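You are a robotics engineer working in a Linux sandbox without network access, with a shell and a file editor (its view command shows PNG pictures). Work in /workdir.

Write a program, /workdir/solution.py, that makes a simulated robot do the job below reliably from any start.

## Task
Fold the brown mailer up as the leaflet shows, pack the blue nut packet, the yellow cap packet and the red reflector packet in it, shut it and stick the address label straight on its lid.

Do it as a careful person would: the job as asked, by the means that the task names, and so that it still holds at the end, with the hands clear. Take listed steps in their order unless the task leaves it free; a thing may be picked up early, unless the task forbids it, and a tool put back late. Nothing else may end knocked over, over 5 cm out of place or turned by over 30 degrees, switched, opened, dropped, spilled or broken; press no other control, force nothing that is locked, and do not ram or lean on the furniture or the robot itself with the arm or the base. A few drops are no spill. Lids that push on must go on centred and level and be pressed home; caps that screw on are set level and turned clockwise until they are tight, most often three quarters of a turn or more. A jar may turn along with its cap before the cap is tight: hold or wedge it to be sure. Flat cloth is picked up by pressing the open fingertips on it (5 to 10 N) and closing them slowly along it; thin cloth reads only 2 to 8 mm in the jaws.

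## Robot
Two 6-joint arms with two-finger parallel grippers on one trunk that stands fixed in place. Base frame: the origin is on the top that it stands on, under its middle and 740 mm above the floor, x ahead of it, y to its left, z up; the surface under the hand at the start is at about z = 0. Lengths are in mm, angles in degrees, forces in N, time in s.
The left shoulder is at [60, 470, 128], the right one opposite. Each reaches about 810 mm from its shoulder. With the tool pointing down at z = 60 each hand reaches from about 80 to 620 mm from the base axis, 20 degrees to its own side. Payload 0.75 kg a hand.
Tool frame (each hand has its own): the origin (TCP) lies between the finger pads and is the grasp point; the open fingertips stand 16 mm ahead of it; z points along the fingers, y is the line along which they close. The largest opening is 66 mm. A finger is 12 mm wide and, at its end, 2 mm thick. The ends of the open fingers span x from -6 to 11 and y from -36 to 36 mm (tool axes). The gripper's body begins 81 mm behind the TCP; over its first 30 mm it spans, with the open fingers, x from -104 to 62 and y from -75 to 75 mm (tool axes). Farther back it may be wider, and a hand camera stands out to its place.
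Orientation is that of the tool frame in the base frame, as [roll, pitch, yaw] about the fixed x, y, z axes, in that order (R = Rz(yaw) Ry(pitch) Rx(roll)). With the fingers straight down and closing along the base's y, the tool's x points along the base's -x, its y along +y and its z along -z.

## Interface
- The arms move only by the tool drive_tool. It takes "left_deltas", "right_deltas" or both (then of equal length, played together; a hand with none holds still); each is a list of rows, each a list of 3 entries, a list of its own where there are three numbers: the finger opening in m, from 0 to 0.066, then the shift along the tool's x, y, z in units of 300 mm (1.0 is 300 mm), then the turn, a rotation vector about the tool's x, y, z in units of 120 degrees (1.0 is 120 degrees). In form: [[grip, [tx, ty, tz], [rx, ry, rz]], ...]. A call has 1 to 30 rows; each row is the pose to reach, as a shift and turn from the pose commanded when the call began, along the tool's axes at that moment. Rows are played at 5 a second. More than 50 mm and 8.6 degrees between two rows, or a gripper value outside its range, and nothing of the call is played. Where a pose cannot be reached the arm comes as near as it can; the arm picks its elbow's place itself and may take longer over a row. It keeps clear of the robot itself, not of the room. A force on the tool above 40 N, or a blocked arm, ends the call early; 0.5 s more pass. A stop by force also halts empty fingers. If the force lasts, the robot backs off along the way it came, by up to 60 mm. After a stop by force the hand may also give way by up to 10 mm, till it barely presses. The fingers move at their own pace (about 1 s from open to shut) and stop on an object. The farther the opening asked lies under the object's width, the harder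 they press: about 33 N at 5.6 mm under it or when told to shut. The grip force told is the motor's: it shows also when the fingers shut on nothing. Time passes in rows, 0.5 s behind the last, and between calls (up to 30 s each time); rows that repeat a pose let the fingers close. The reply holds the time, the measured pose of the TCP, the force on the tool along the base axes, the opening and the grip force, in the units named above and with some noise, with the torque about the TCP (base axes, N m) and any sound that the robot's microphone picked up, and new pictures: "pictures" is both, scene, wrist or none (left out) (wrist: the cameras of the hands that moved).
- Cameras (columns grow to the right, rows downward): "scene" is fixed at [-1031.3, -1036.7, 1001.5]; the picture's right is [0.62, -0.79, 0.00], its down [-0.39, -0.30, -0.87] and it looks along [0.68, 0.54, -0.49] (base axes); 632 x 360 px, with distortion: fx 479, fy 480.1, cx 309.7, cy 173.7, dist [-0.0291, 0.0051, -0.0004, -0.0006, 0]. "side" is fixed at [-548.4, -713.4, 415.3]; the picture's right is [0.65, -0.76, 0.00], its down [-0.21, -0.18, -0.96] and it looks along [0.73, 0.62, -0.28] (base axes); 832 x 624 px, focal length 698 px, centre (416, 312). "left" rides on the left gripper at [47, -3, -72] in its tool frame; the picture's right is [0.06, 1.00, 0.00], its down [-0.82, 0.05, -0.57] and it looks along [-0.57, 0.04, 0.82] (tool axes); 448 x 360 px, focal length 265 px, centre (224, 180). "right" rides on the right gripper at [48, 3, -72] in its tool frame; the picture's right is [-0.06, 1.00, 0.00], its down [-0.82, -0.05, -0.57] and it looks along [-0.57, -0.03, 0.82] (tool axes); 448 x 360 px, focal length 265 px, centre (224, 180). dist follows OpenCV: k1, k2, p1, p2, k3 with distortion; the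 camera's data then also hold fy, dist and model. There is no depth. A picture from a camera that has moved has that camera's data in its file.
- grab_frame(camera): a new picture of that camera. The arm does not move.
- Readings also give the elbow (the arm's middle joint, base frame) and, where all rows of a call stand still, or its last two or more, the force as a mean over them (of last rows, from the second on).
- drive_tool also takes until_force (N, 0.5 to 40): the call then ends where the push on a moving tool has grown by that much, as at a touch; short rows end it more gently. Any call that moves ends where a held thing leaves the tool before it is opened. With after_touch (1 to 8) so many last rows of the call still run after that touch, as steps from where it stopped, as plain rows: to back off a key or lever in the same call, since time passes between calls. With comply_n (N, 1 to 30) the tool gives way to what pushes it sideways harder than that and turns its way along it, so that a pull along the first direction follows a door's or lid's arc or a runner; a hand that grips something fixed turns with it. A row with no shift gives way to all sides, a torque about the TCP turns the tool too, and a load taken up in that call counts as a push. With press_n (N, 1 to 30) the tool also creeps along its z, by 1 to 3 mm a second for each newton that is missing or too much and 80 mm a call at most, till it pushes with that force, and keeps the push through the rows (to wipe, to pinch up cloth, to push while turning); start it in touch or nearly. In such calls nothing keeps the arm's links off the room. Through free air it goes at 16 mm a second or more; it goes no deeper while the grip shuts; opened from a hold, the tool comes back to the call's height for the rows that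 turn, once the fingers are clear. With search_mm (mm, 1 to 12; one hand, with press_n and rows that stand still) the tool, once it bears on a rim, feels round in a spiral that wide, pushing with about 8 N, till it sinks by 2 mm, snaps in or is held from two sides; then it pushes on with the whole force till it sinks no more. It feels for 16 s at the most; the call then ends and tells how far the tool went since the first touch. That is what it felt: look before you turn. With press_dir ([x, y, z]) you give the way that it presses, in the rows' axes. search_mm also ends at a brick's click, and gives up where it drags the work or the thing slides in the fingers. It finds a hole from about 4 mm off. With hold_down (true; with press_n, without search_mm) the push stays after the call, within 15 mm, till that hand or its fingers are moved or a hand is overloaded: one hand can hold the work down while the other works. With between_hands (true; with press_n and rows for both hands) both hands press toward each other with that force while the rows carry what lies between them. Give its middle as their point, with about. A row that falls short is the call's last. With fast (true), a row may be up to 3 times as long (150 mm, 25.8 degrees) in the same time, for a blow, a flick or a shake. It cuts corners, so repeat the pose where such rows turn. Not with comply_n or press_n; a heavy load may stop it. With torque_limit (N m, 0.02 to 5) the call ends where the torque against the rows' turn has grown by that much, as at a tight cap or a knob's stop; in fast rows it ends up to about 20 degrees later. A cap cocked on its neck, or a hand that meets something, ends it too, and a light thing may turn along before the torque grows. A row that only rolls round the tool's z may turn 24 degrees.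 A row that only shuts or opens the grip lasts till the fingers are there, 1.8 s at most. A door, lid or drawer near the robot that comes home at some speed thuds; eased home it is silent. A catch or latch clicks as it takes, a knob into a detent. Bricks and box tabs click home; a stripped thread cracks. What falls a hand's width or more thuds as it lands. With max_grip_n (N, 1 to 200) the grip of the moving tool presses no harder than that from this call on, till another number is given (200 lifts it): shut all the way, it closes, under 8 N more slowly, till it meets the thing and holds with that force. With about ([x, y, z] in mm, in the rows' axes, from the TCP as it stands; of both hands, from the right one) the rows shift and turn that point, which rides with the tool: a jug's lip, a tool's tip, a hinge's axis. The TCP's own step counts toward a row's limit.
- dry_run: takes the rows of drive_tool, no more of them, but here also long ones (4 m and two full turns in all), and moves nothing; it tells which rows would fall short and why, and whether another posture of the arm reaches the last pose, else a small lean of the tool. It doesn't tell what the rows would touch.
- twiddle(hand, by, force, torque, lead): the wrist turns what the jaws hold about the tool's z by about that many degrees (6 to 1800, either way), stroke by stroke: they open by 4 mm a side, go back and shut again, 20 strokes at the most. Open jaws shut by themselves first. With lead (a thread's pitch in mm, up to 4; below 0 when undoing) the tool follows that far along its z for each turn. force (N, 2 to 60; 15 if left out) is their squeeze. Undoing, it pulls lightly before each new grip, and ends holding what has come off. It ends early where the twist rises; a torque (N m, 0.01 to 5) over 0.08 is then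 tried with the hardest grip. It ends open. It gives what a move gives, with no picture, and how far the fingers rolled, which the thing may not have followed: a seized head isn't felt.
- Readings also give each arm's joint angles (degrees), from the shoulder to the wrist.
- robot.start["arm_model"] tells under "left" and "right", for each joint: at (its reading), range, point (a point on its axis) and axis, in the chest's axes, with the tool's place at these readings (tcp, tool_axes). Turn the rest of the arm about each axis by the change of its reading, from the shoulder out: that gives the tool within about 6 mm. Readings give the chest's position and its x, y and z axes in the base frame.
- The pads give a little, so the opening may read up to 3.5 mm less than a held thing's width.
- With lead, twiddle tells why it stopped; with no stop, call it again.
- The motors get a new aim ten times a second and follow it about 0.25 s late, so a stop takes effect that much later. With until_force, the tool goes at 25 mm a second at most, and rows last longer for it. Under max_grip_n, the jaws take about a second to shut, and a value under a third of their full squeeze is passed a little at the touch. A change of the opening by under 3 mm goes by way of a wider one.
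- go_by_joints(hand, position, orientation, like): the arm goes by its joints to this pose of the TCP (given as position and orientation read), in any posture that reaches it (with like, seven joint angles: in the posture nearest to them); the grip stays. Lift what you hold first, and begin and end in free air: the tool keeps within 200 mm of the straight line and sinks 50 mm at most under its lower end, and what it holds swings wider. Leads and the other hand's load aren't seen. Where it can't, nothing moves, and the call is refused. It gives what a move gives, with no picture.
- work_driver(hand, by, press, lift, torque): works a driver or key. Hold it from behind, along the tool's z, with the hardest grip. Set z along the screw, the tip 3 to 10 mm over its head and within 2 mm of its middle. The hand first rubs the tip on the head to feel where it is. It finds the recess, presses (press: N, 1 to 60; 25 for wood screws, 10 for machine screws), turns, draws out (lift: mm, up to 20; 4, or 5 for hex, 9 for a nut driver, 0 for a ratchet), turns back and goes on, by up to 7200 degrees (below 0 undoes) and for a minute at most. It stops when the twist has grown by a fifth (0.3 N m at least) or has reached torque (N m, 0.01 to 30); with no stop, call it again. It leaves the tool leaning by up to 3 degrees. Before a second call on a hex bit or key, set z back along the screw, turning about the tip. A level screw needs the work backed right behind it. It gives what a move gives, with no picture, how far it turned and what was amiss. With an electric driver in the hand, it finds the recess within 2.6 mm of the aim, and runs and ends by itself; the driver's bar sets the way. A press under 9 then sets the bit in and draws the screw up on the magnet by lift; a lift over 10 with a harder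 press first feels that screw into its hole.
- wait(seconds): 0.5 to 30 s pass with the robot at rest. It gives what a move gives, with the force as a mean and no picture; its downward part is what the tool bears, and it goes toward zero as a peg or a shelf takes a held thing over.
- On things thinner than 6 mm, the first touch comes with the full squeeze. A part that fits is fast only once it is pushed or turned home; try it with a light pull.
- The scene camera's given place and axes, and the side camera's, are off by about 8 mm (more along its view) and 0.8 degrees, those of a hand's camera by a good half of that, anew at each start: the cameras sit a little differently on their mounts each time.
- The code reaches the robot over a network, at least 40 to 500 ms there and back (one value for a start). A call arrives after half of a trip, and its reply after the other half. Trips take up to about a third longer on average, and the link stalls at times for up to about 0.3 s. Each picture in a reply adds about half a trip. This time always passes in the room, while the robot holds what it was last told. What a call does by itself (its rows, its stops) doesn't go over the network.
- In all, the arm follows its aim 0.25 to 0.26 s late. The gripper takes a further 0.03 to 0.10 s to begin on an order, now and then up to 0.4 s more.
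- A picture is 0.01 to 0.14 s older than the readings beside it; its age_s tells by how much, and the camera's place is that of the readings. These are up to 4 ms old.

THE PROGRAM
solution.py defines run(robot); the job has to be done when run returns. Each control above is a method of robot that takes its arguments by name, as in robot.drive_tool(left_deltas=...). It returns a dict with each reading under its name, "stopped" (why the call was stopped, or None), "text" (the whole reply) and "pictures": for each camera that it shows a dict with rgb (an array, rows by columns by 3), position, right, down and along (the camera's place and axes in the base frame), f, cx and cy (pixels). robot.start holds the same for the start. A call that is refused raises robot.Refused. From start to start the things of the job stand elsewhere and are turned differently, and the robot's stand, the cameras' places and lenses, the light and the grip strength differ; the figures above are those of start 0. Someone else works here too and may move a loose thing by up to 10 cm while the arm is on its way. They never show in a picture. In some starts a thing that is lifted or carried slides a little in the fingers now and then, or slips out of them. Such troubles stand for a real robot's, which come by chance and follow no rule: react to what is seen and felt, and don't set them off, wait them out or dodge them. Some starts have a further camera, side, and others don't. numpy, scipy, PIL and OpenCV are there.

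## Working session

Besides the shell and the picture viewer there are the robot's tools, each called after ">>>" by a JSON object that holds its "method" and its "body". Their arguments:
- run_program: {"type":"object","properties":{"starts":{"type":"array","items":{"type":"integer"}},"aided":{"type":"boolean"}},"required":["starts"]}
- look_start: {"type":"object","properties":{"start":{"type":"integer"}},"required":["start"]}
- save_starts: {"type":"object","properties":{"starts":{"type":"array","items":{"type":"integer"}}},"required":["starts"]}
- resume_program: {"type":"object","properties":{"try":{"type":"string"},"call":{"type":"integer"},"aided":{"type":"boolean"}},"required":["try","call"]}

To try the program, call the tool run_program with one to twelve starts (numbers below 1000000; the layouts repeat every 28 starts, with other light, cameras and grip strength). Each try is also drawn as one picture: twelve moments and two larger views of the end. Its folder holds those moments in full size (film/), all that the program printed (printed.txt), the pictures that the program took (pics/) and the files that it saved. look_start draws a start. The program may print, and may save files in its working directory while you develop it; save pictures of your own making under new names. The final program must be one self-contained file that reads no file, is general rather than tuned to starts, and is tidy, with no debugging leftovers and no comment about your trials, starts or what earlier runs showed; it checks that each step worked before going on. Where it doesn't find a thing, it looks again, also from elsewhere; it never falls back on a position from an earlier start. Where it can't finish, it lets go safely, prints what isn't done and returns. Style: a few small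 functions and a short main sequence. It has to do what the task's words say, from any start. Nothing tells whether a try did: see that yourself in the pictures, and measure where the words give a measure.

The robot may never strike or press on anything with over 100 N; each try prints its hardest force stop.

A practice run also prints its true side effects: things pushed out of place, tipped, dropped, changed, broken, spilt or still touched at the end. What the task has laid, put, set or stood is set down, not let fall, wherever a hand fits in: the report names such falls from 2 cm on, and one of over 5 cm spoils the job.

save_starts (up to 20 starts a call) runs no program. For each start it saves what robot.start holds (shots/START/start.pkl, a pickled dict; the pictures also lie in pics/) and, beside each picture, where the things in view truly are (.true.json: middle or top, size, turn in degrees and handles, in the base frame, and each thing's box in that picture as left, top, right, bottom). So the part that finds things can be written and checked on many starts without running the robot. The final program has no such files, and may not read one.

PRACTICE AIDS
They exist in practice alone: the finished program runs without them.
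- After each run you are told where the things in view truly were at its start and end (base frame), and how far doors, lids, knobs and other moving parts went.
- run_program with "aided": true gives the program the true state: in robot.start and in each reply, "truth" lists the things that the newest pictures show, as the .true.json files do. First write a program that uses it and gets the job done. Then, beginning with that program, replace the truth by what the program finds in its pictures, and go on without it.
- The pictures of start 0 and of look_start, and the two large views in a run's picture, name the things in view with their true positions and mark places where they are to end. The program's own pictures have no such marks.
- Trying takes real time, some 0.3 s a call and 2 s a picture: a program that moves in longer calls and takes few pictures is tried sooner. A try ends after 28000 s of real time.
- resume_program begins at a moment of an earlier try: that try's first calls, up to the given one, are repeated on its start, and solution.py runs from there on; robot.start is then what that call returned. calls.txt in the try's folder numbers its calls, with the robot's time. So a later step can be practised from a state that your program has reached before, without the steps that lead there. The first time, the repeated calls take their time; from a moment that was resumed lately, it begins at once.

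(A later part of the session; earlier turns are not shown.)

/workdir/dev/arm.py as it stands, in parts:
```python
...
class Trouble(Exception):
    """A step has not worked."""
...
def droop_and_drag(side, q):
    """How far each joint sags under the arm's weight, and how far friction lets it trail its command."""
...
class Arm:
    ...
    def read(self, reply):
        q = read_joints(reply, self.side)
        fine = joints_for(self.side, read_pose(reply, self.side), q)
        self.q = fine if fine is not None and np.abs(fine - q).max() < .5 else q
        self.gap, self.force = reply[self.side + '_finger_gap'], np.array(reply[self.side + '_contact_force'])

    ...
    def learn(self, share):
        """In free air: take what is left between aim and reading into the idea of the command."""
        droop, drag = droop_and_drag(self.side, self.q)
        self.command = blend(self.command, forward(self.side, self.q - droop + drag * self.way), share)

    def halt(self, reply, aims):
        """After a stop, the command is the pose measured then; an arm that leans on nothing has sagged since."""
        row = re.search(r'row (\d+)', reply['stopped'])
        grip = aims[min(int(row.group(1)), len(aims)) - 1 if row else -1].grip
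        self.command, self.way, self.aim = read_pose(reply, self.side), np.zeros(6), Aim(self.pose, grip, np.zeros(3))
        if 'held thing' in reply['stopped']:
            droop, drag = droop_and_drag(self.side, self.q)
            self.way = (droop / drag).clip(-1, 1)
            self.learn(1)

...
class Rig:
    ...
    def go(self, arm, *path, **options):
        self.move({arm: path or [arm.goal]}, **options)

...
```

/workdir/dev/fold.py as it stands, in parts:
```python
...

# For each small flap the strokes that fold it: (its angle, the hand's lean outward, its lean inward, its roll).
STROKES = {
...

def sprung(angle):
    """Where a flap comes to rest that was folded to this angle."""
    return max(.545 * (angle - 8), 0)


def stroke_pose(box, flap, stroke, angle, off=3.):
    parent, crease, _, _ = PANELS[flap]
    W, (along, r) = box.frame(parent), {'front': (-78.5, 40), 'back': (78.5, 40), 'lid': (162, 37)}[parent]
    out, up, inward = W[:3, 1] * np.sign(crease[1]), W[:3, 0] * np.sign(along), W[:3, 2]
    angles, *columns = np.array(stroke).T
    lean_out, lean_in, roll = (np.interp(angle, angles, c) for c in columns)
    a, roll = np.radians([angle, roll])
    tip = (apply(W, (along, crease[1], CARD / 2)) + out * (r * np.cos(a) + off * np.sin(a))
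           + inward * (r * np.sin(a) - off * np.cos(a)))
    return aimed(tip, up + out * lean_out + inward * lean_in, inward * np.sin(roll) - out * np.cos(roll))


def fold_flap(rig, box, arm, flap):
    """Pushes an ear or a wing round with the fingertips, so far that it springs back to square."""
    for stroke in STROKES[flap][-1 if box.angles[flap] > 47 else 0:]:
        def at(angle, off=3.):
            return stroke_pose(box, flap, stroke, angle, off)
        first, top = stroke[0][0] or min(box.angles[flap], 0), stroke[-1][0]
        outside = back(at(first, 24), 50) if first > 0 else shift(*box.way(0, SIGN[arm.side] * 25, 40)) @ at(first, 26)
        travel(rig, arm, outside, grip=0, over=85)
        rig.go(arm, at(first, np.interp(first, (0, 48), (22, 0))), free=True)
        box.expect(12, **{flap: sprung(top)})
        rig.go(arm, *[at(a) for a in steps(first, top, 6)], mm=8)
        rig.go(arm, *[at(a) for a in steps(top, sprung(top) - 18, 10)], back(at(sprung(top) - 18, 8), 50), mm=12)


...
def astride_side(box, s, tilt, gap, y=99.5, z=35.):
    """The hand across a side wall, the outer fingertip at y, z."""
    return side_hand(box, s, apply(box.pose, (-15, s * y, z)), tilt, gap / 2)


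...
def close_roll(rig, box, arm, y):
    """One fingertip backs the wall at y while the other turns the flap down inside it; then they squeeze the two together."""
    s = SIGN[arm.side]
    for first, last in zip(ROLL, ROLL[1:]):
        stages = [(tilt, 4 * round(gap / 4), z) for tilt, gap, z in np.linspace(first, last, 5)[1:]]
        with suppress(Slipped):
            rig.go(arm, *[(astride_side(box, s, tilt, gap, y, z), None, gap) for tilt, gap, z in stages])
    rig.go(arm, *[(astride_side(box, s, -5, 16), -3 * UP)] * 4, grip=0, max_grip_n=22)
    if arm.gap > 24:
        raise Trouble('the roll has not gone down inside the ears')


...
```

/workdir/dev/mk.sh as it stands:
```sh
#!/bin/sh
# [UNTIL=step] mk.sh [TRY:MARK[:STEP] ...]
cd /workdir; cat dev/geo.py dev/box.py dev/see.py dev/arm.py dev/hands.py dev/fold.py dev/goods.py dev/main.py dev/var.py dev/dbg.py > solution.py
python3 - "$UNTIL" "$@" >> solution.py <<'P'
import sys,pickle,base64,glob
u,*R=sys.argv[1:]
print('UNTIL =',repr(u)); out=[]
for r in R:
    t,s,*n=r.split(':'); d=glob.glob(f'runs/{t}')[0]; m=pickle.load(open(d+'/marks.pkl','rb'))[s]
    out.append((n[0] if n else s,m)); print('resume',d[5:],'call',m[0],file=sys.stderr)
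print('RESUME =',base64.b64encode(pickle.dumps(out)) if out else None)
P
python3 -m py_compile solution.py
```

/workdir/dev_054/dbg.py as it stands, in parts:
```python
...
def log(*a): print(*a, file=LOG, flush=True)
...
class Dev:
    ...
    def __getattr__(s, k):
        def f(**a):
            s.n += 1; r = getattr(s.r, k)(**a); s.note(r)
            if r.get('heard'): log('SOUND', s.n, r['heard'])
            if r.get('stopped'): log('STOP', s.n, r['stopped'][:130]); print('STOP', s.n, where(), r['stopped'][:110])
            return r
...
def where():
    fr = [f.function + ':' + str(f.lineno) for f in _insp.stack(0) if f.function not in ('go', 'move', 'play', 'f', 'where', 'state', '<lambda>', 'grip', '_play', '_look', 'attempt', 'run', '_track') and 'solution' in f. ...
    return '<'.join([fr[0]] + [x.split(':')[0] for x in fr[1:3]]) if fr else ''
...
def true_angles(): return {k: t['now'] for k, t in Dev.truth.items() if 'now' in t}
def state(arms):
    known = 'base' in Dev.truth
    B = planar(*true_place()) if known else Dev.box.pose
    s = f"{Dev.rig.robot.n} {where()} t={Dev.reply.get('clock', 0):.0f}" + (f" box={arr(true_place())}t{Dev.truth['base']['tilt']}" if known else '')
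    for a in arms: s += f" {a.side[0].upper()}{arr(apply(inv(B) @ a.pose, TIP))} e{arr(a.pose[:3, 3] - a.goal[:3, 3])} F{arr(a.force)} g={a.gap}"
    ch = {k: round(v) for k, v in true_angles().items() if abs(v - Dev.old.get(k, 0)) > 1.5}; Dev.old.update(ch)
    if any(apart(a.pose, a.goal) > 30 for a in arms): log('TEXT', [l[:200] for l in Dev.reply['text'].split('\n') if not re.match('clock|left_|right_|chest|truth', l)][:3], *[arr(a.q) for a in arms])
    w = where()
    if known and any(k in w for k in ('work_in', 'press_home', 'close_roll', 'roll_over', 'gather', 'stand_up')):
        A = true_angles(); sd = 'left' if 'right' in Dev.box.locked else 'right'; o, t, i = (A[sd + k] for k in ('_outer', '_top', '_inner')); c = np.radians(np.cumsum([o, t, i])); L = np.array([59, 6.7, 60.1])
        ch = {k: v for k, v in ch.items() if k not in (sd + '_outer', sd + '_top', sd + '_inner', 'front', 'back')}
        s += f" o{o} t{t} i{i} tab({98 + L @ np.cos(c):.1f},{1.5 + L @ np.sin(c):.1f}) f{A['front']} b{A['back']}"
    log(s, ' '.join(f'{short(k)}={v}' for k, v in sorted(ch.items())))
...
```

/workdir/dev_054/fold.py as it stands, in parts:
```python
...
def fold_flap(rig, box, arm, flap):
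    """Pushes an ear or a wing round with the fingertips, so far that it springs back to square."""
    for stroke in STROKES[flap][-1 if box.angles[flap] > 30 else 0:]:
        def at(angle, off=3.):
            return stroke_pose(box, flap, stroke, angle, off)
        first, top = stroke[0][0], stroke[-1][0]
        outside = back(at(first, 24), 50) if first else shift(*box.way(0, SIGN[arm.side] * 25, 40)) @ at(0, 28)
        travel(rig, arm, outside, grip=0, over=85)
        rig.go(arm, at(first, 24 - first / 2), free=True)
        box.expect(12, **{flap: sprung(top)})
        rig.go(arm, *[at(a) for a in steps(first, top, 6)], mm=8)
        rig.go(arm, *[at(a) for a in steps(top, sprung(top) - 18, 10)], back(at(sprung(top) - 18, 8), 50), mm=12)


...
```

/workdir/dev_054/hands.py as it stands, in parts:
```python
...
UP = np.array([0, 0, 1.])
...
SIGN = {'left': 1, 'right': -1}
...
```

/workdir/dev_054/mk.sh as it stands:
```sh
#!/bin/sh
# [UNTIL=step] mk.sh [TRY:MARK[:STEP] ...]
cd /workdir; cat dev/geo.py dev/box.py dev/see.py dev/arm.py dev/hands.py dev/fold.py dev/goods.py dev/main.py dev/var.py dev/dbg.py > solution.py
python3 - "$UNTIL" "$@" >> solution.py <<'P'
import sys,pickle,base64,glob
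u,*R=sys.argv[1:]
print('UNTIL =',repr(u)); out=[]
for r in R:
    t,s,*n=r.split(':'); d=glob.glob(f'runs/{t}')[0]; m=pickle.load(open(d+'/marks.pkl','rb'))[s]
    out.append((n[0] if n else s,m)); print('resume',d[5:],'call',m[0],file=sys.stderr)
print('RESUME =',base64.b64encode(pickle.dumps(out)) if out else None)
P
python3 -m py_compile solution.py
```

```bash
cd /workdir; python3 - <<'P'
import re
s=open('dev/fold.py').read()
a=s.index('# For each small flap'); b=s.index('def sprung')
s=s[:a]+'''# For each small flap the strokes that fold it: (its angle, the hand's lean outward, its lean inward, its roll, its lift).
STROKES = {
    'right_back_ear': [[(0, .9, -.1, -14, 0), (30, .9, 0, -14, 0), (60, .9, .28, -14, 0), (90, .75, .55, -14, 0), (166, .5, .8, -14, 0)]],
    'right_front_ear': [[(0, .35, 0, -20, 6), (60, .5, .17, 0, 0), (164, .5, .42, 0, 0)]],
    'left_back_ear': [[(0, 1, -.35, 20, 0), (75, 1.1, .35, -25, 0)],
                      [(15, .35, 1, 55, 14), (60, .25, .9, 75, 12), (100, .2, .8, 95, 6), (168, .3, .9, 100, 0)]],
    'left_front_ear': [[(0, .3, 0, -50, 6), (80, .4, -.12, -70, 0), (120, .4, -.05, -80, 0), (160, .3, .2, -90, 0)]],
    'left_wing': [[(48, .6, .2, 0, 0), (85, .55, .5, 0, 0), (170, .6, 1.25, 65, 0)]],
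    'right_wing': [[(48, .6, .2, 10, 0), (85, .6, .5, 20, 0), (170, .8, 1.25, 75, 0)]]}


'''+s[b:]
s=s.replace("lean_out, lean_in, roll = (np.interp","lean_out, lean_in, roll, lift = (np.interp")
s=s.replace("+ inward * (r * np.sin(a) - off * np.cos(a)))","+ inward * (r * np.sin(a) - off * np.cos(a)) + up * lift)")
s=s.replace("STROKES[flap][-1 if box.angles[flap] > 47 else 0:]","STROKES[flap][-1 if box.angles[flap] > 30 else 0:]")
open('dev/fold.py','w').write(s)
s=open('dev/arm.py').read()
s=s.replace("""            droop, drag = droop_and_drag(self.side, self.q)
            self.way = (droop / drag).clip(-1, 1)
            self.learn(1)""","""            self.learn(1)""")
open('dev/arm.py','w').write(s)
P
sed -n '/^def fold_flap/,/^def ears/p' dev/fold.py; UNTIL='blue packet' sh dev/mk.sh; UNTIL='left wall' python3 dev/dry.py 0 fold_flap | grep -v "lown=-[0-9@]*$"
```

```text
def fold_flap(rig, box, arm, flap):
    """Pushes an ear or a wing round with the fingertips, so far that it springs back to square."""
    for stroke in STROKES[flap][-1 if box.angles[flap] > 30 else 0:]:
        def at(angle, off=3.):
            return stroke_pose(box, flap, stroke, angle, off)
        first, top = stroke[0][0] or min(box.angles[flap], 0), stroke[-1][0]
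        outside = back(at(first, 24), 50) if first > 0 else shift(*box.way(0, SIGN[arm.side] * 25, 40)) @ at(first, 26)
        travel(rig, arm, outside, grip=0, over=85)
        rig.go(arm, at(first, np.interp(first, (0, 48), (22, 0))), free=True)
        box.expect(12, **{flap: sprung(top)})
        rig.go(arm, *[at(a) for a in steps(first, top, 6)], mm=8)
        rig.go(arm, *[at(a) for a in steps(top, sprung(top) - 18, 10)], back(at(sprung(top) - 18, 8), 50), mm=12)


def ears(rig, box, arm):
calls 158 sim s 363 pics 40
```

```bash
cd /workdir; sed -i 's/np.interp(first, (0, 48), (22, 0))/np.interp(first, (15, 48), (21, 0))/' dev/fold.py; UNTIL='blue packet' sh dev/mk.sh; UNTIL='left wall' python3 dev/dry.py 0 fold_flap ears
```

```text
travel:823<approach:881<pinch:893 lown=-54
pinch:896<grab_front:1069<ears:1129 lown=-53
pinch:897<grab_front:1069<ears:1129 lown=-46
slide:907<ears:1129 lown=-72
slide:908<ears:1129 lown=-43
slide:907<ears:1136 lown=-43
slide:908<ears:1136 lown=-24
stand_up:1254<ears:1136 lown=-19
release:848<ears:1137 lown=-19
travel:823<watch:864<slide:906 lown=-6
calls 158 sim s 363 pics 40
```

```bash
cd /workdir; cat > dev/var.py <<'P'
EXTRA = None
VARIANTS = [(8, 15, 20), (12, 22, 20), (16, 29, 20), (22, 24, 0), (5, 10, 20)]
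def work_in(rig, box, arm, clicks):
    s = SIGN[arm.side]
    if not hasattr(rig, 'pick'): rig.pick = int(abs(rig.left.offsets[3]) * 1000) % 5
    def lean(tilt, z, push, degrees, squeeze, mm=30):
        with suppress(Slipped):
            rig.go(arm, (astride_side(box, s, tilt, arm.gap, 99., z), -push * UP), grip=0, degrees=degrees, mm=mm, max_grip_n=squeeze)
    def home(): return rig.clicks >= clicks + 2
    for _ in range(3):
        lean(3, 38, 0, 3, 22); lean(12, 40, 0, 3, 22)
        if arm.gap < 11.8: break
        lean(-3, 38, 0, 3, 22)
    for k in range(3):
        squeeze, push, travel_ = VARIANTS[rig.pick]; rig.pick = (rig.pick + 2) % 5
        log('VARIANT', arm.side, squeeze, push, travel_)
        lean(12, 40, push, 3, squeeze)
        for i in range(1, 6):
            lean(12 - 2 * i, 40 - travel_ * i / 5, push, .4, squeeze)
        z = 40 - travel_
        log('RESULT', arm.side, squeeze, true_angles().get(arm.side + '_top'), home())
        if home(): return True
        lean(-5, z, 20, 2, 25); lean(-12, z, 20, 2, 25); lean(-3, z, 20, 3, 12)
        log('RESULT2', arm.side, squeeze, true_angles().get(arm.side + '_top'), home())
        if home(): return True
        if true_angles()[arm.side + '_top'] > 71.5: return True
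        lean(0, 40, -6, 3, 5, 5); lean(0, 40, 0, 3, 22)
        if k == 1 and true_angles()['front'] < 85 and arm.side == 'right': return False
        lean(12, 40, 0, 3, 22)
    return False
P
python3 - <<'P'
s=open('/workdir/dev/fold.py').read()
s=s.replace("""    if arm.gap > 24:
        raise Trouble('the roll has not gone down inside the ears')""","""    if not 6.5 < arm.gap < 24:
        raise Trouble('the roll has not gone down inside the ears')""")
open('/workdir/dev/fold.py','w').write(s)
s=open('/workdir/dev/dbg.py').read()
s=s.replace("tab({98 + L @ np.cos(c):.1f},{1.5 + L @ np.sin(c):.1f})","tab({98 + L @ np.cos(c):.2f},{1.5 + L @ np.sin(c):.2f})")
s=s.replace("'close_roll', 'roll_over', 'gather', 'stand_up')","'close_roll', 'roll_over', 'gather', 'stand_up', 'lean')")
s=s.replace("; print('STOP', s.n, where(), r['stopped'][:110])","; 'held thing' in r['stopped'] or print('STOP', s.n, where(), r['stopped'][:110])")
open('/workdir/dev/dbg.py','w').write(s)
P
UNTIL='blue packet' sh dev/mk.sh
```

```text
(no output)
```

>>> {"method": "run_program", "body": {"starts": [85,87,89,91,93,95,97,99,101,103,105,107], "aided": true}}

```text
start 85: the program ran to its end; ended at 575 s after 243 calls; force stops 1, the hardest at 40 N; side effects: none; picture: runs/055_start85/film.png
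truly, at the start (base frame, mm): brown mailer middle [115.0, 213.0, 2.0], turned -82.0 degrees; blue nut packet middle [14.0, -118.0, 20.0], turned -3.0 degrees; brown mailer inside top [119.0, 214.0, 3.0], turned -82.0 degrees; yellow cap packet middle [17.0, -198.0, 20.0], turned 1.0 degrees; red reflector packet middle [113.0, -160.0, 20.0], turned -89.0 degrees; address label middle [211.0, -163.0, 87.0], turned -91.0 degrees; label feeder middle [254.0, -164.0, 49.0], turned -91.0 degrees; mailer leaflet middle [502.0, 171.0, 133.0], turned -89.0 degrees; brown mailer right lid wing middle [300.0, 130.0, 2.0], turned to 0.0 degrees (shut 90.0, open 0.0); brown mailer lid middle [283.0, 238.0, 2.0], turned to -0.0 degrees (shut 90.0, open 0.0); brown mailer right back ear middle [216.0, 107.0, 2.0], turned to 0.0 degrees (shut 90.0, open 0.0); brown mailer tuck flap middle [363.0, 249.0, 2.0], turned to -0.0 degrees (shut 90.0, open 0.0); spares board middle [143.0, -161.0, 6.0], turned -91.0 degrees; brown mailer back wall middle [200.0, 226.0, 2.0], turned to -0.0 degrees (shut 90.0, open 0.0); brown mailer right outer wall middle [133.0, 86.0, 2.0], turned to -0.0 degrees (shut 90.0, open 0.0); brown mailer right wall top middle [138.0, 54.0, 2.0], turned to 0.0 degrees (shut 90.0, open 0.0)
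truly, at the end (base frame, mm): brown mailer middle [115.0, 88.0, 55.0], turned -83.0 degrees; blue nut packet middle [14.0, -118.0, 20.0], turned -3.0 degrees; brown mailer inside top [117.0, 88.0, 52.0], turned -83.0 degrees; yellow cap packet middle [17.0, -198.0, 20.0], turned 1.0 degrees; red reflector packet middle [113.0, -160.0, 20.0], turned -89.0 degrees; address label middle [211.0, -163.0, 87.0], turned -91.0 degrees; brown mailer right front ear middle [145.0, -7.0, 100.0], turned to 85.0 degrees (shut 90.0, open 0.0); brown mailer front wall middle [123.0, 89.0, 123.0], turned to 80.3 degrees (shut 90.0, open 0.0); brown mailer right inner wall middle [186.0, -10.0, 75.0], turned to 63.1 degrees (shut 90.0, open 0.0); brown mailer right wall top middle [178.0, -40.0, 71.0], turned to 47.9 degrees (shut 90.0, open 0.0); brown mailer right outer wall middle [151.0, -25.0, 63.0], turned to 52.2 degrees (shut 90.0, open 0.0); brown mailer left front ear middle [106.0, 207.0, 126.0], turned to -8.9 degrees (shut 90.0, open 0.0); brown mailer right back ear middle [172.0, -3.0, 26.0], turned to 84.7 degrees (shut 90.0, open 0.0); brown mailer left inner wall middle [94.0, 280.0, 57.0], turned to 1.3 degrees (shut 90.0, open 0.0); brown mailer left wall top middle [96.0, 247.0, 56.0], turned to 1.3 degrees (shut 90.0, open 0.0); label feeder middle [254.0, -164.0, 49.0], turned -91.0 degrees
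truly, parts that move: brown mailer right lid wing turns from 90 (shut) to 0 (open) degrees: 0 at the start, -5.5 to 1.3 on the way, 1.3 at the end; brown mailer lid turns from 90 (shut) to 0 (open) degrees: -0 at the start, -0.1 to 17 on the way, 2 at the end; brown mailer right back ear turns from 90 (shut) to 0 (open) degrees: 0 at the start, -4.4 to 159.3 on the way, 84.7 at the end; brown mailer tuck flap turns from 90 (shut) to 0 (open) degrees: -0 at the start, -0 to 47.1 on the way, 19.5 at the end; brown mailer back wall turns from 90 (shut) to 0 (open) degrees: -0 at the start, -0.1 to 92.4 on the way, 81.8 at the end; brown mailer right outer wall turns from 90 (shut) to 0 (open) degrees: -0 at the start, -4.9 to 90.4 on the way, 52.2 at the end; brown mailer right wall top turns from 90 (shut) to 0 (open) degrees: 0 at the start, -1.1 to 92.4 on the way, 47.9 at the end; brown mailer left back ear turns from 90 (shut) to 0 (open) degrees: 0 at the start, -1.1 to 0.4 on the way, -1 at the end
STOP 92 lever:960<prise<front_wall stopped in row 7 (left hand): the force on the tool passed its limit at 40 N (the readings are from after the 
right wall: the right hand cannot reach [196.  73.  35.]
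233 LOOK inspect:873 lr BAD 42/0.06 45/0.07 85/0.11 125/0.27 5.8s err=[98.4 76.9 -6.2] front=84(80) Lfrontear=-15(-9) Rtop=42(48) Rinner=55(63)
238 LOOK inspect:873 lr BAD 89/0.12 95/0.13 112/0.19 195/0.27 5.7s err=[98.4 76.9 -6.2] front=84(80) Lfrontear=-15(-9) Rtop=42(48) Rinner=55(63)
243 LOOK inspect:873 lr BAD 86/0.12 90/0.13 108/0.14 144/0.30 5.6s err=[98.4 76.9 -6.2] front=84(80) Lfrontear=-15(-9) Rtop=42(48) Rinner=55(63)
GAVE UP right wall the mailer is not where or as it should be
done 3 ['right ears'] cpu 32

start 87: the program ran to its end; ended at 716 s after 292 calls; force stops 0; side effects: none; picture: runs/055_start87/film.png
truly, at the start (base frame, mm): brown mailer middle [120.0, 162.0, 2.0], turned -72.0 degrees; blue nut packet middle [72.0, -148.0, 20.0], turned -20.0 degrees; brown mailer inside top [124.0, 163.0, 3.0], turned -72.0 degrees; yellow cap packet middle [52.0, -226.0, 20.0], turned -16.0 degrees; red reflector packet middle [155.0, -217.0, 20.0], turned -106.0 degrees; address label middle [248.0, -247.0, 87.0], turned -108.0 degrees; brown mailer right back ear middle [238.0, 74.0, 2.0], turned to 0.0 degrees (shut 90.0, open 0.0); brown mailer right lid wing middle [317.0, 112.0, 2.0], turned to 0.0 degrees (shut 90.0, open 0.0); label feeder middle [289.0, -261.0, 49.0], turned -108.0 degrees; brown mailer right inner wall middle [180.0, -21.0, 2.0], turned to 0.0 degrees (shut 90.0, open 0.0); brown mailer right wall top middle [170.0, 9.0, 2.0], turned to 0.0 degrees (shut 90.0, open 0.0); brown mailer right outer wall middle [160.0, 40.0, 2.0], turned to -0.0 degrees (shut 90.0, open 0.0); brown mailer back wall middle [202.0, 189.0, 2.0], turned to -0.0 degrees (shut 90.0, open 0.0); brown mailer lid middle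 [282.0, 215.0, 2.0], turned to -0.0 degrees (shut 90.0, open 0.0); brown mailer right front ear middle [77.0, 22.0, 2.0], turned to -0.0 degrees (shut 90.0, open 0.0); brown mailer tuck flap middle [359.0, 240.0, 2.0], turned to -0.0 degrees (shut 90.0, open 0.0)
truly, at the end (base frame, mm): brown mailer middle [232.0, 59.0, 2.0], turned -91.0 degrees; blue nut packet middle [72.0, -148.0, 20.0], turned -20.0 degrees; brown mailer inside top [236.0, 59.0, 3.0], turned -91.0 degrees; yellow cap packet middle [52.0, -226.0, 20.0], turned -16.0 degrees; red reflector packet middle [155.0, -217.0, 20.0], turned -106.0 degrees; address label middle [248.0, -247.0, 87.0], turned -108.0 degrees; brown mailer left lid wing middle [291.0, 167.0, 116.0], turned to 0.2 degrees (shut 90.0, open 0.0); brown mailer tuck flap middle [280.0, 59.0, 194.0], turned to 19.7 degrees (shut 90.0, open 0.0); brown mailer right lid wing middle [289.0, -50.0, 116.0], turned to -1.2 degrees (shut 90.0, open 0.0); brown mailer left wall top middle [233.0, 155.0, 61.0], turned to 80.2 degrees (shut 90.0, open 0.0); brown mailer lid middle [290.0, 58.0, 115.0], turned to 3.8 degrees (shut 90.0, open 0.0); brown mailer right wall top middle [230.0, -36.0, 61.0], turned to 81.1 degrees (shut 90.0, open 0.0); brown mailer left outer wall middle [233.0, 158.0, 31.0], turned to 89.6 degrees (shut 90.0, open 0.0); brown mailer left inner wall middle [233.0, 151.0, 33.0], turned to 99.0 degrees (shut 90.0, open 0.0); brown mailer left back ear middle [266.0, 154.0, 31.0], turned to 89.5 degrees (shut 90.0, open 0.0); brown mailer left front ear middle [199.0, 155.0, 32.0], turned to 89.5 degrees (shut 90.0, open 0.0)
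truly, parts that move: brown mailer right back ear turns from 90 (shut) to 0 (open) degrees: 0 at the start, -4.6 to 159.6 on the way, 89.5 at the end; brown mailer right lid wing turns from 90 (shut) to 0 (open) degrees: 0 at the start, -4.7 to 0.3 on the way, -1.2 at the end; brown mailer right inner wall turns from 90 (shut) to 0 (open) degrees: 0 at the start, 0 to 120.7 on the way, 99.2 at the end; brown mailer right wall top turns from 90 (shut) to 0 (open) degrees: 0 at the start, -1 to 98.2 on the way, 81.1 at the end; brown mailer right outer wall turns from 90 (shut) to 0 (open) degrees: -0 at the start, -5.5 to 90.4 on the way, 89.6 at the end; brown mailer back wall turns from 90 (shut) to 0 (open) degrees: -0 at the start, -0.1 to 92.4 on the way, 87.3 at the end; brown mailer lid turns from 90 (shut) to 0 (open) degrees: -0 at the start, -0.1 to 17.5 on the way, 3.8 at the end; brown mailer right front ear turns from 90 (shut) to 0 (open) degrees: -0 at the start, -30.9 to 157.2 on the way, 89.5 at the end
right wall: the right hand cannot reach [194.  73.  35.]
done 6 ['left wall'] cpu 19

start 89: the program ran to its end; ended at 14 s after 6 calls; force stops 0; side effects: none; picture: runs/055_start89/film.png
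truly, at the start (base frame, mm): brown mailer middle [56.0, 176.0, 2.0], turned -97.0 degrees; blue nut packet middle [20.0, -139.0, 20.0], turned -1.0 degrees; brown mailer inside top [60.0, 176.0, 3.0], turned -97.0 degrees; yellow cap packet middle [27.0, -218.0, 20.0], turned 3.0 degrees; red reflector packet middle [121.0, -177.0, 20.0], turned -87.0 degrees; address label middle [219.0, -175.0, 87.0], turned -89.0 degrees; mailer leaflet middle [510.0, 162.0, 133.0], turned -98.0 degrees; brown mailer tuck flap middle [305.0, 146.0, 2.0], turned to -0.0 degrees (shut 90.0, open 0.0); label feeder middle [262.0, -174.0, 49.0], turned -89.0 degrees; brown mailer right lid wing middle [213.0, 48.0, 2.0], turned to 0.0 degrees (shut 90.0, open 0.0); brown mailer lid middle [225.0, 156.0, 2.0], turned to -0.0 degrees (shut 90.0, open 0.0); brown mailer right back ear middle [125.0, 47.0, 2.0], turned to 0.0 degrees (shut 90.0, open 0.0); brown mailer back wall middle [141.0, 166.0, 2.0], turned to -0.0 degrees (shut 90.0, open 0.0); brown mailer left lid wing middle [239.0, 263.0, 2.0], turned to 0.0 degrees (shut 90.0, open 0.0); spares board middle [151.0, -176.0, 6.0], turned -89.0 degrees; brown mailer right outer wall middle [40.0, 49.0, 2.0], turned to -0.0 degrees (shut 90.0, open 0.0)
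truly, at the end (base frame, mm): brown mailer middle [56.0, 176.0, 2.0], turned -97.0 degrees; blue nut packet middle [20.0, -139.0, 20.0], turned -1.0 degrees; brown mailer inside top [60.0, 176.0, 3.0], turned -97.0 degrees; yellow cap packet middle [27.0, -218.0, 20.0], turned 3.0 degrees; red reflector packet middle [121.0, -177.0, 20.0], turned -87.0 degrees; address label middle [219.0, -175.0, 87.0], turned -89.0 degrees; label feeder middle [262.0, -174.0, 49.0], turned -89.0 degrees; brown mailer left lid wing middle [239.0, 263.0, 2.0], turned to 0.0 degrees (shut 90.0, open 0.0); brown mailer left back ear middle [155.0, 285.0, 2.0], turned to 0.0 degrees (shut 90.0, open 0.0); spares board middle [151.0, -176.0, 6.0], turned -89.0 degrees; brown mailer lid middle [225.0, 156.0, 2.0], turned to -0.0 degrees (shut 90.0, open 0.0); brown mailer right lid wing middle [213.0, 48.0, 2.0], turned to 0.0 degrees (shut 90.0, open 0.0); brown mailer back wall middle [141.0, 166.0, 2.0], turned to -0.0 degrees (shut 90.0, open 0.0); brown mailer right back ear middle [125.0, 47.0, 2.0], turned to 0.0 degrees (shut 90.0, open 0.0); brown mailer left outer wall middle [71.0, 304.0, 2.0], turned to -0.0 degrees (shut 90.0, open 0.0); brown mailer left wall top middle [75.0, 336.0, 2.0], turned to 0.0 degrees (shut 90.0, open 0.0)
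truly, parts that move: brown mailer tuck flap turns from 90 (shut) to 0 (open) degrees: -0 at the start, -0 to -0 on the way, -0 at the end; brown mailer right lid wing turns from 90 (shut) to 0 (open) degrees: 0 at the start, 0 to 0 on the way, 0 at the end; brown mailer lid turns from 90 (shut) to 0 (open) degrees: -0 at the start, -0 to -0 on the way, -0 at the end; brown mailer right back ear turns from 90 (shut) to 0 (open) degrees: 0 at the start, 0 to 0 on the way, 0 at the end; brown mailer back wall turns from 90 (shut) to 0 (open) degrees: -0 at the start, -0 to -0 on the way, -0 at the end; brown mailer left lid wing turns from 90 (shut) to 0 (open) degrees: 0 at the start, 0 to 0 on the way, 0 at the end; brown mailer right outer wall turns from 90 (shut) to 0 (open) degrees: -0 at the start, -0 to -0 on the way, -0 at the end; brown mailer left back ear turns from 90 (shut) to 0 (open) degrees: 0 at the start, 0 to 0 on the way, 0 at the end
SURVEY the flat mailer is not to be seen

start 91: the program ran to its end; ended at 549 s after 210 calls; force stops 0; side effects: none; picture: runs/055_start91/film.png
truly, at the start (base frame, mm): brown mailer middle [76.0, 183.0, 2.0], turned -108.0 degrees; blue nut packet middle [31.0, -175.0, 20.0], turned 4.0 degrees; brown mailer inside top [80.0, 182.0, 3.0], turned -108.0 degrees; yellow cap packet middle [45.0, -254.0, 20.0], turned 8.0 degrees; red reflector packet middle [135.0, -204.0, 20.0], turned -82.0 degrees; address label middle [232.0, -193.0, 87.0], turned -84.0 degrees; yellow cloth middle [376.0, 582.0, 18.0], its own corners [[260.0, 544.0, 1.0], [351.0, 577.0, 1.0], [494.0, 676.0, 1.0], [387.0, 536.0, 55.0]], 21% lying open; label feeder middle [275.0, -188.0, 49.0], turned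 -84.0 degrees; mailer leaflet middle [527.0, 193.0, 133.0], turned -87.0 degrees; brown mailer left lid wing middle [273.0, 233.0, 2.0], turned to 0.0 degrees (shut 90.0, open 0.0); brown mailer left inner wall middle [136.0, 367.0, 2.0], turned to 0.0 degrees (shut 90.0, open 0.0); brown mailer left back ear middle [194.0, 271.0, 2.0], turned to 0.0 degrees (shut 90.0, open 0.0); spares board middle [165.0, -200.0, 6.0], turned -84.0 degrees; brown mailer left wall top middle [126.0, 336.0, 2.0], turned to 0.0 degrees (shut 90.0, open 0.0); brown mailer left outer wall middle [116.0, 305.0, 2.0], turned to -0.0 degrees (shut 90.0, open 0.0); brown mailer tuck flap middle [315.0, 105.0, 2.0], turned to -0.0 degrees (shut 90.0, open 0.0)
truly, at the end (base frame, mm): brown mailer middle [73.0, 21.0, 55.0], turned -76.0 degrees; blue nut packet middle [31.0, -175.0, 20.0], turned 4.0 degrees; brown mailer inside top [75.0, 22.0, 52.0], turned -76.0 degrees; yellow cap packet middle [45.0, -254.0, 20.0], turned 8.0 degrees; red reflector packet middle [135.0, -204.0, 20.0], turned -82.0 degrees; address label middle [232.0, -193.0, 87.0], turned -84.0 degrees; brown mailer right front ear middle [113.0, -69.0, 99.0], turned to 82.9 degrees (shut 90.0, open 0.0); brown mailer left front ear middle [46.0, 138.0, 124.0], turned to -8.4 degrees (shut 90.0, open 0.0); brown mailer right wall top middle [151.0, -98.0, 72.0], turned to 50.4 degrees (shut 90.0, open 0.0); brown mailer right inner wall middle [155.0, -67.0, 76.0], turned to 60.7 degrees (shut 90.0, open 0.0); brown mailer right outer wall middle [123.0, -87.0, 63.0], turned to 51.1 degrees (shut 90.0, open 0.0); brown mailer front wall middle [79.0, 23.0, 121.0], turned to 82.7 degrees (shut 90.0, open 0.0);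 brown mailer left wall top middle [33.0, 177.0, 55.0], turned to 1.1 degrees (shut 90.0, open 0.0); brown mailer left outer wall middle [41.0, 145.0, 55.0], turned to 0.5 degrees (shut 90.0, open 0.0); brown mailer left inner wall middle [26.0, 209.0, 56.0], turned to 1.1 degrees (shut 90.0, open 0.0); label feeder middle [275.0, -188.0, 49.0], turned -84.0 degrees
truly, parts that move: brown mailer left lid wing turns from 90 (shut) to 0 (open) degrees: 0 at the start, 0 to 1.1 on the way, 1.1 at the end; brown mailer left inner wall turns from 90 (shut) to 0 (open) degrees: 0 at the start, 0 to 1.1 on the way, 1.1 at the end; brown mailer left back ear turns from 90 (shut) to 0 (open) degrees: 0 at the start, -1.2 to 0.8 on the way, 0.7 at the end; brown mailer left wall top turns from 90 (shut) to 0 (open) degrees: 0 at the start, 0 to 1.1 on the way, 1.1 at the end; brown mailer left outer wall turns from 90 (shut) to 0 (open) degrees: -0 at the start, -0 to 2.3 on the way, 0.5 at the end; brown mailer tuck flap turns from 90 (shut) to 0 (open) degrees: -0 at the start, -0 to 49.1 on the way, 19.4 at the end; brown mailer left front ear turns from 90 (shut) to 0 (open) degrees: -0 at the start, -30.5 to -0 on the way, -8.4 at the end; brown mailer back wall turns from 90 (shut) to 0 (open) degrees: -0 at the start, -0.1 to 92.4 on the way, 69.4 at the end
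right wall: the right hand cannot reach [192.  72.  35.]
180 LOOK inspect:873 lr BAD 82/0.13 81/0.13 39/0.08 109/0.18 5.3s err=[136.9 142.8 -15.5] front=87(83) back=84(69) Lfrontear=-20(-14) Rbackear=88(84) Rtop=42(-0) Rinner=55(61)
185 LOOK inspect:873 lr BAD 78/0.09 77/0.09 64/0.12 124/0.24 5.4s err=[136.9 142.8 -15.5] front=87(83) back=84(69) Lfrontear=-20(-14) Rbackear=88(84) Rtop=42(-0) Rinner=55(61)
right wall: the fingers shut on nothing
200 LOOK inspect:873 lr BAD 348/0.59 348/0.59 392/0.62 174/0.31 4.5s err=[-28.5 -9.0 1.6] front=108(83) back=2(69) tuck=3(19) Lfrontear=0(-8) Rbackear=88(84) Router=103(51) Rtop=11(50) Rinner=48(61)
205 LOOK inspect:873 lr BAD 344/0.56 344/0.56 377/0.60 369/0.59 4.9s err=[-28.5 -9.0 1.6] front=108(83) back=2(69) tuck=3(19) Lfrontear=0(-8) Rbackear=88(84) Router=103(51) Rtop=11(50) Rinner=48(61)
210 LOOK inspect:873 lr BAD 352/0.54 352/0.54 407/0.58 169/0.30 4.6s err=[-28.5 -9.0 1.6] front=108(83) back=2(69) tuck=3(19) Lfrontear=0(-8) Rbackear=88(84) Router=103(51) Rtop=11(50) Rinner=48(61)
GAVE UP right wall the mailer is not where or as it should be
done 3 ['right ears'] cpu 48

start 93: the program ran to its end; ended at 426 s after 192 calls; force stops 0; side effects: none; picture: runs/055_start93/film.png
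truly, at the start (base frame, mm): brown mailer middle [66.0, 182.0, 2.0], turned -64.0 degrees; blue nut packet middle [53.0, -115.0, 20.0], turned -4.0 degrees; brown mailer inside top [69.0, 183.0, 3.0], turned -64.0 degrees; yellow cap packet middle [56.0, -195.0, 20.0], turned 0.0 degrees; red reflector packet middle [152.0, -158.0, 20.0], turned -90.0 degrees; address label middle [250.0, -160.0, 87.0], turned -92.0 degrees; label feeder middle [293.0, -162.0, 49.0], turned -92.0 degrees; brown mailer right lid wing middle [267.0, 157.0, 2.0], turned to 0.0 degrees (shut 90.0, open 0.0); mailer leaflet middle [531.0, 179.0, 133.0], turned -77.0 degrees; brown mailer right back ear middle [194.0, 110.0, 2.0], turned to 0.0 degrees (shut 90.0, open 0.0); spares board middle [182.0, -159.0, 6.0], turned -92.0 degrees; brown mailer right inner wall middle [149.0, 7.0, 2.0], turned to 0.0 degrees (shut 90.0, open 0.0); brown mailer right wall top middle [135.0, 36.0, 2.0], turned to 0.0 degrees (shut 90.0, open 0.0); brown mailer right outer wall middle [121.0, 66.0, 2.0], turned to -0.0 degrees (shut 90.0, open 0.0); brown mailer lid middle [219.0, 255.0, 2.0], turned to -0.0 degrees (shut 90.0, open 0.0); brown mailer tuck flap middle [292.0, 290.0, 2.0], turned to -0.0 degrees (shut 90.0, open 0.0)
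truly, at the end (base frame, mm): brown mailer middle [51.0, 50.0, 55.0], turned -81.0 degrees; blue nut packet middle [53.0, -115.0, 20.0], turned -4.0 degrees; brown mailer inside top [54.0, 50.0, 52.0], turned -81.0 degrees; yellow cap packet middle [56.0, -195.0, 20.0], turned 0.0 degrees; red reflector packet middle [152.0, -158.0, 20.0], turned -90.0 degrees; address label middle [250.0, -160.0, 87.0], turned -92.0 degrees; brown mailer front wall middle [57.0, 50.0, 122.0], turned to 82.0 degrees (shut 90.0, open 0.0); brown mailer right front ear middle [83.0, -45.0, 99.0], turned to 83.3 degrees (shut 90.0, open 0.0); brown mailer right inner wall middle [125.0, -46.0, 76.0], turned to 61.3 degrees (shut 90.0, open 0.0); brown mailer right wall top middle [118.0, -76.0, 72.0], turned to 48.5 degrees (shut 90.0, open 0.0); brown mailer right outer wall middle [91.0, -62.0, 63.0], turned to 52.1 degrees (shut 90.0, open 0.0); brown mailer right back ear middle [114.0, -40.0, 26.0], turned to 83.1 degrees (shut 90.0, open 0.0); brown mailer left front ear middle [35.0, 167.0, 127.0], turned to -15.2 degrees (shut 90.0, open 0.0); brown mailer right lid wing middle [201.0, -37.0, 5.0], turned to 1.2 degrees (shut 90.0, open 0.0); brown mailer lid middle [183.0, 70.0, 4.0], turned to 3.1 degrees (shut 90.0, open 0.0); brown mailer tuck flap middle [261.0, 82.0, 17.0], turned to 19.5 degrees (shut 90.0, open 0.0)
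truly, parts that move: brown mailer right lid wing turns from 90 (shut) to 0 (open) degrees: 0 at the start, -6.1 to 1.2 on the way, 1.2 at the end; brown mailer right back ear turns from 90 (shut) to 0 (open) degrees: 0 at the start, -4.6 to 160.8 on the way, 83.1 at the end; brown mailer right inner wall turns from 90 (shut) to 0 (open) degrees: 0 at the start, 0 to 110.9 on the way, 61.3 at the end; brown mailer right wall top turns from 90 (shut) to 0 (open) degrees: 0 at the start, -1 to 93.5 on the way, 48.5 at the end; brown mailer right outer wall turns from 90 (shut) to 0 (open) degrees: -0 at the start, -6.6 to 90.4 on the way, 52.1 at the end; brown mailer lid turns from 90 (shut) to 0 (open) degrees: -0 at the start, -0.1 to 17.1 on the way, 3.1 at the end; brown mailer tuck flap turns from 90 (shut) to 0 (open) degrees: -0 at the start, -0 to 48.9 on the way, 19.5 at the end; brown mailer left lid wing turns from 90 (shut) to 0 (open) degrees: 0 at the start, 0 to 0.2 on the way, 0.2 at the end
right wall: the right hand cannot reach [195.  73.  35.]
182 LOOK inspect:873 lr BAD 87/0.15 86/0.15 103/0.15 125/0.26 5.4s err=[161.8 114.0 -8.4] front=87(82) Rtop=42(48) Rinner=55(61)
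187 LOOK inspect:873 lr BAD 151/0.19 116/0.17 126/0.23 156/0.36 5.2s err=[161.8 114.0 -8.4] front=87(82) Rtop=42(48) Rinner=55(61)
192 LOOK inspect:873 lr BAD 55/0.08 54/0.09 122/0.19 76/0.14 5.2s err=[161.8 114.0 -8.4] front=87(82) Rtop=42(48) Rinner=55(61)
GAVE UP right wall the mailer is not where or as it should be
done 3 ['right ears'] cpu 30

start 95: the program ran to its end; ended at 617 s after 244 calls; force stops 0; side effects: none; picture: runs/055_start95/film.png
truly, at the start (base frame, mm): brown mailer middle [103.0, 177.0, 2.0], turned -128.0 degrees; blue nut packet middle [49.0, -169.0, 20.0], turned -7.0 degrees; brown mailer inside top [106.0, 174.0, 3.0], turned -128.0 degrees; yellow cap packet middle [47.0, -249.0, 20.0], turned -3.0 degrees; red reflector packet middle [146.0, -217.0, 20.0], turned -93.0 degrees; address label middle [243.0, -226.0, 87.0], turned -95.0 degrees; brown mailer tuck flap middle [300.0, 21.0, 2.0], turned to -0.0 degrees (shut 90.0, open 0.0); mailer leaflet middle [507.0, 129.0, 133.0], turned -99.0 degrees; brown mailer lid middle [237.0, 71.0, 2.0], turned to -0.0 degrees (shut 90.0, open 0.0); brown mailer left lid wing middle [305.0, 156.0, 2.0], turned to 0.0 degrees (shut 90.0, open 0.0); brown mailer right lid wing middle [170.0, -15.0, 2.0], turned to 0.0 degrees (shut 90.0, open 0.0); label feeder middle [286.0, -229.0, 49.0], turned -95.0 degrees; brown mailer back wall middle [170.0, 123.0, 2.0], turned to -0.0 degrees (shut 90.0, open 0.0); brown mailer left back ear middle [243.0, 218.0, 2.0], turned to 0.0 degrees (shut 90.0, open 0.0); brown mailer right back ear middle [95.0, 30.0, 2.0], turned to 0.0 degrees (shut 90.0, open 0.0); spares board middle [175.0, -220.0, 6.0], turned -95.0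 degrees
truly, at the end (base frame, mm): brown mailer middle [141.0, 74.0, 56.0], turned -80.0 degrees; blue nut packet middle [49.0, -169.0, 20.0], turned -7.0 degrees; brown mailer inside top [143.0, 75.0, 53.0], turned -80.0 degrees; yellow cap packet middle [47.0, -249.0, 20.0], turned -3.0 degrees; red reflector packet middle [146.0, -217.0, 20.0], turned -93.0 degrees; address label middle [243.0, -226.0, 87.0], turned -95.0 degrees; brown mailer left front ear middle [133.0, 195.0, 119.0], turned to 2.5 degrees (shut 90.0, open 0.0); brown mailer front wall middle [154.0, 77.0, 120.0], turned to 86.5 degrees (shut 90.0, open 0.0); brown mailer left wall top middle [114.0, 233.0, 57.0], turned to 1.1 degrees (shut 90.0, open 0.0); brown mailer left inner wall middle [110.0, 265.0, 57.0], turned to 1.0 degrees (shut 90.0, open 0.0); brown mailer left outer wall middle [119.0, 201.0, 57.0], turned to 1.2 degrees (shut 90.0, open 0.0); brown mailer right front ear middle [178.0, -18.0, 96.0], turned to 83.9 degrees (shut 90.0, open 0.0); brown mailer right wall top middle [212.0, -50.0, 69.0], turned to 50.9 degrees (shut 90.0, open 0.0); brown mailer right outer wall middle [184.0, -37.0, 62.0], turned to 51.2 degrees (shut 90.0, open 0.0); brown mailer right inner wall middle [218.0, -20.0, 72.0], turned to 60.7 degrees (shut 90.0, open 0.0); brown mailer left back ear middle [162.0, 200.0, 2.0], turned to 1.3 degrees (shut 90.0, open 0.0)
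truly, parts that move: brown mailer tuck flap turns from 90 (shut) to 0 (open) degrees: -0 at the start, -0 to 50.4 on the way, 19 at the end; brown mailer lid turns from 90 (shut) to 0 (open) degrees: -0 at the start, -0.1 to 18.2 on the way, 3.5 at the end; brown mailer left lid wing turns from 90 (shut) to 0 (open) degrees: 0 at the start, 0 to 0.5 on the way, 0.4 at the end; brown mailer right lid wing turns from 90 (shut) to 0 (open) degrees: 0 at the start, -5.5 to 0.5 on the way, -1.3 at the end; brown mailer back wall turns from 90 (shut) to 0 (open) degrees: -0 at the start, -0.1 to 92.4 on the way, 80.2 at the end; brown mailer left back ear turns from 90 (shut) to 0 (open) degrees: 0 at the start, -1.2 to 1.3 on the way, 1.3 at the end; brown mailer right back ear turns from 90 (shut) to 0 (open) degrees: 0 at the start, -4.9 to 161.8 on the way, 85.3 at the end; brown mailer left inner wall turns from 90 (shut) to 0 (open) degrees: 0 at the start, 0 to 1.1 on the way, 1 at the end
right wall: the right hand cannot reach [194.  74.  35.]
207 LOOK inspect:873 lr BAD 81/0.13 80/0.14 73/0.11 133/0.30 5.0s err=[73.2 90.8 -11.3] front=89(83) Rtop=42(51) Rinner=55(61)
214 LOOK approach:882<pinch<grab_front lr BAD 174/0.50 196/0.51 178/0.53 39/0.14 5.0s err=[-36.2 -9.9 2.2] front=110(86) back=0(80) tuck=30(19) Lfrontear=-0(11) Router=28(52) Rtop=-1(51) Rinner=49(61)
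219 LOOK inspect:873<approach<pinch lr BAD 274/0.40 274/0.40 312/0.46 135/0.24 5.5s err=[-31.2 -8.9 2.2] front=110(86) back=0(80) tuck=30(19) Router=28(51) Rtop=-1(51) Rinner=49(61)
224 LOOK inspect:873<approach<pinch lr BAD 430/0.51 433/0.51 454/0.51 161/0.25 5.2s err=[-31.2 -8.9 2.2] front=110(86) back=0(80) tuck=30(19) Router=28(51) Rtop=-1(51) Rinner=49(61)
229 LOOK inspect:873<approach<pinch lr BAD 298/0.40 298/0.40 300/0.48 164/0.29 5.4s err=[-31.2 -8.9 2.2] front=110(86) back=0(80) tuck=30(19) Router=28(51) Rtop=-1(51) Rinner=49(61)
right wall: the mailer is not where or as it should be
234 LOOK inspect:873 lr BAD 283/0.42 285/0.41 301/0.45 135/0.24 5.0s err=[-31.2 -8.9 2.2] front=110(86) back=0(80) tuck=30(19) Router=28(51) Rtop=-1(51) Rinner=49(61)
239 LOOK inspect:873 lr BAD 417/0.50 424/0.50 442/0.54 168/0.28 5.4s err=[-31.2 -8.9 2.2] front=110(86) back=0(80) tuck=30(19) Router=28(51) Rtop=-1(51) Rinner=49(61)
244 LOOK inspect:873 lr BAD 300/0.40 300/0.40 331/0.50 174/0.29 5.1s err=[-31.2 -8.9 2.2] front=110(86) back=0(80) tuck=30(19) Router=28(51) Rtop=-1(51) Rinner=49(61)
GAVE UP right wall the mailer is not where or as it should be
done 3 ['right ears'] cpu 61

start 97: the program ran to its end; ended at 523 s after 229 calls; force stops 0; side effects: none; picture: runs/055_start97/film.png
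truly, at the start (base frame, mm): brown mailer middle [118.0, 184.0, 2.0], turned -68.0 degrees; blue nut packet middle [8.0, -140.0, 20.0], turned 0.0 degrees; brown mailer inside top [122.0, 186.0, 3.0], turned -68.0 degrees; yellow cap packet middle [16.0, -219.0, 20.0], turned 4.0 degrees; red reflector packet middle [110.0, -176.0, 20.0], turned -86.0 degrees; address label middle [208.0, -173.0, 87.0], turned -88.0 degrees; label feeder middle [251.0, -171.0, 49.0], turned -88.0 degrees; brown mailer right lid wing middle [318.0, 147.0, 2.0], turned to 0.0 degrees (shut 90.0, open 0.0); brown mailer right back ear middle [241.0, 104.0, 2.0], turned to 0.0 degrees (shut 90.0, open 0.0); brown mailer right inner wall middle [189.0, 5.0, 2.0], turned to 0.0 degrees (shut 90.0, open 0.0); brown mailer right wall top middle [178.0, 35.0, 2.0], turned to 0.0 degrees (shut 90.0, open 0.0); mailer leaflet middle [523.0, 228.0, 133.0], turned -80.0 degrees; brown mailer right outer wall middle [165.0, 65.0, 2.0], turned to -0.0 degrees (shut 90.0, open 0.0); brown mailer lid middle [277.0, 247.0, 2.0], turned to -0.0 degrees (shut 90.0, open 0.0); brown mailer back wall middle [198.0, 216.0, 2.0], turned to -0.0 degrees (shut 90.0, open 0.0); brown mailer tuck flap middle [352.0, 277.0, 2.0], turned to -0.0 degrees (shut 90.0, open 0.0)
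truly, at the end (base frame, mm): brown mailer middle [200.0, 162.0, 2.0], turned -89.0 degrees; blue nut packet middle [8.0, -140.0, 20.0], turned 0.0 degrees; brown mailer inside top [204.0, 162.0, 3.0], turned -89.0 degrees; yellow cap packet middle [16.0, -219.0, 20.0], turned 4.0 degrees; red reflector packet middle [110.0, -176.0, 20.0], turned -86.0 degrees; address label middle [208.0, -173.0, 87.0], turned -88.0 degrees; brown mailer left lid wing middle [257.0, 271.0, 116.0], turned to 0.3 degrees (shut 90.0, open 0.0); brown mailer right lid wing middle [260.0, 54.0, 116.0], turned to -1.2 degrees (shut 90.0, open 0.0); brown mailer tuck flap middle [248.0, 162.0, 195.0], turned to 19.3 degrees (shut 90.0, open 0.0); brown mailer right wall top middle [201.0, 67.0, 61.0], turned to 79.3 degrees (shut 90.0, open 0.0); brown mailer lid middle [259.0, 163.0, 115.0], turned to 4.0 degrees (shut 90.0, open 0.0); brown mailer left back ear middle [257.0, 282.0, 30.0], turned to -1.0 degrees (shut 90.0, open 0.0); brown mailer right outer wall middle [201.0, 63.0, 31.0], turned to 89.6 degrees (shut 90.0, open 0.0); brown mailer right inner wall middle [201.0, 70.0, 33.0], turned to 99.9 degrees (shut 90.0, open 0.0); brown mailer right front ear middle [166.0, 66.0, 32.0], turned to 89.5 degrees (shut 90.0, open 0.0); brown mailer right back ear middle [234.0, 67.0, 31.0], turned to 89.5 degrees (shut 90.0, open 0.0)
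truly, parts that move: brown mailer right lid wing turns from 90 (shut) to 0 (open) degrees: 0 at the start, -5.9 to 0.1 on the way, -1.2 at the end; brown mailer right back ear turns from 90 (shut) to 0 (open) degrees: 0 at the start, -4.8 to 159.4 on the way, 89.5 at the end; brown mailer right inner wall turns from 90 (shut) to 0 (open) degrees: 0 at the start, 0 to 120.3 on the way, 99.9 at the end; brown mailer right wall top turns from 90 (shut) to 0 (open) degrees: 0 at the start, -1.1 to 91.7 on the way, 79.3 at the end; brown mailer right outer wall turns from 90 (shut) to 0 (open) degrees: -0 at the start, -6.9 to 90.4 on the way, 89.6 at the end; brown mailer lid turns from 90 (shut) to 0 (open) degrees: -0 at the start, -0.1 to 17.4 on the way, 4 at the end; brown mailer back wall turns from 90 (shut) to 0 (open) degrees: -0 at the start, -0 to 92.4 on the way, 87 at the end; brown mailer tuck flap turns from 90 (shut) to 0 (open) degrees: -0 at the start, -0 to 49.1 on the way, 19.3 at the end
right wall: the right hand cannot reach [197.  72.  35.]
right wall: the right hand cannot reach [198.  71.  35.]
FAILED right wall
done 3 ['right ears'] cpu 21

start 99: the program ran to its end; ended at 450 s after 202 calls; force stops 0; side effects: none; picture: runs/055_start99/film.png
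truly, at the start (base frame, mm): brown mailer middle [64.0, 214.0, 2.0], turned -79.0 degrees; blue nut packet middle [6.0, -176.0, 20.0], turned 2.0 degrees; brown mailer inside top [67.0, 215.0, 3.0], turned -79.0 degrees; yellow cap packet middle [16.0, -255.0, 20.0], turned 6.0 degrees; red reflector packet middle [109.0, -209.0, 20.0], turned -84.0 degrees; address label middle [207.0, -203.0, 87.0], turned -86.0 degrees; label feeder middle [249.0, -200.0, 49.0], turned -86.0 degrees; yellow cloth middle [376.0, 582.0, 18.0], its own corners [[260.0, 544.0, 1.0], [351.0, 577.0, 1.0], [494.0, 677.0, 1.0], [386.0, 536.0, 55.0]], 21% lying open; spares board middle [139.0, -207.0, 6.0], turned -86.0 degrees; brown mailer left lid wing middle [212.0, 353.0, 2.0], turned to 0.0 degrees (shut 90.0, open 0.0); brown mailer tuck flap middle [311.0, 261.0, 2.0], turned to -0.0 degrees (shut 90.0, open 0.0); brown mailer lid middle [231.0, 246.0, 2.0], turned to -0.0 degrees (shut 90.0, open 0.0); brown mailer left back ear middle [125.0, 348.0, 2.0], turned to 0.0 degrees (shut 90.0, open 0.0); mailer leaflet middle [523.0, 127.0, 133.0], turned -93.0 degrees
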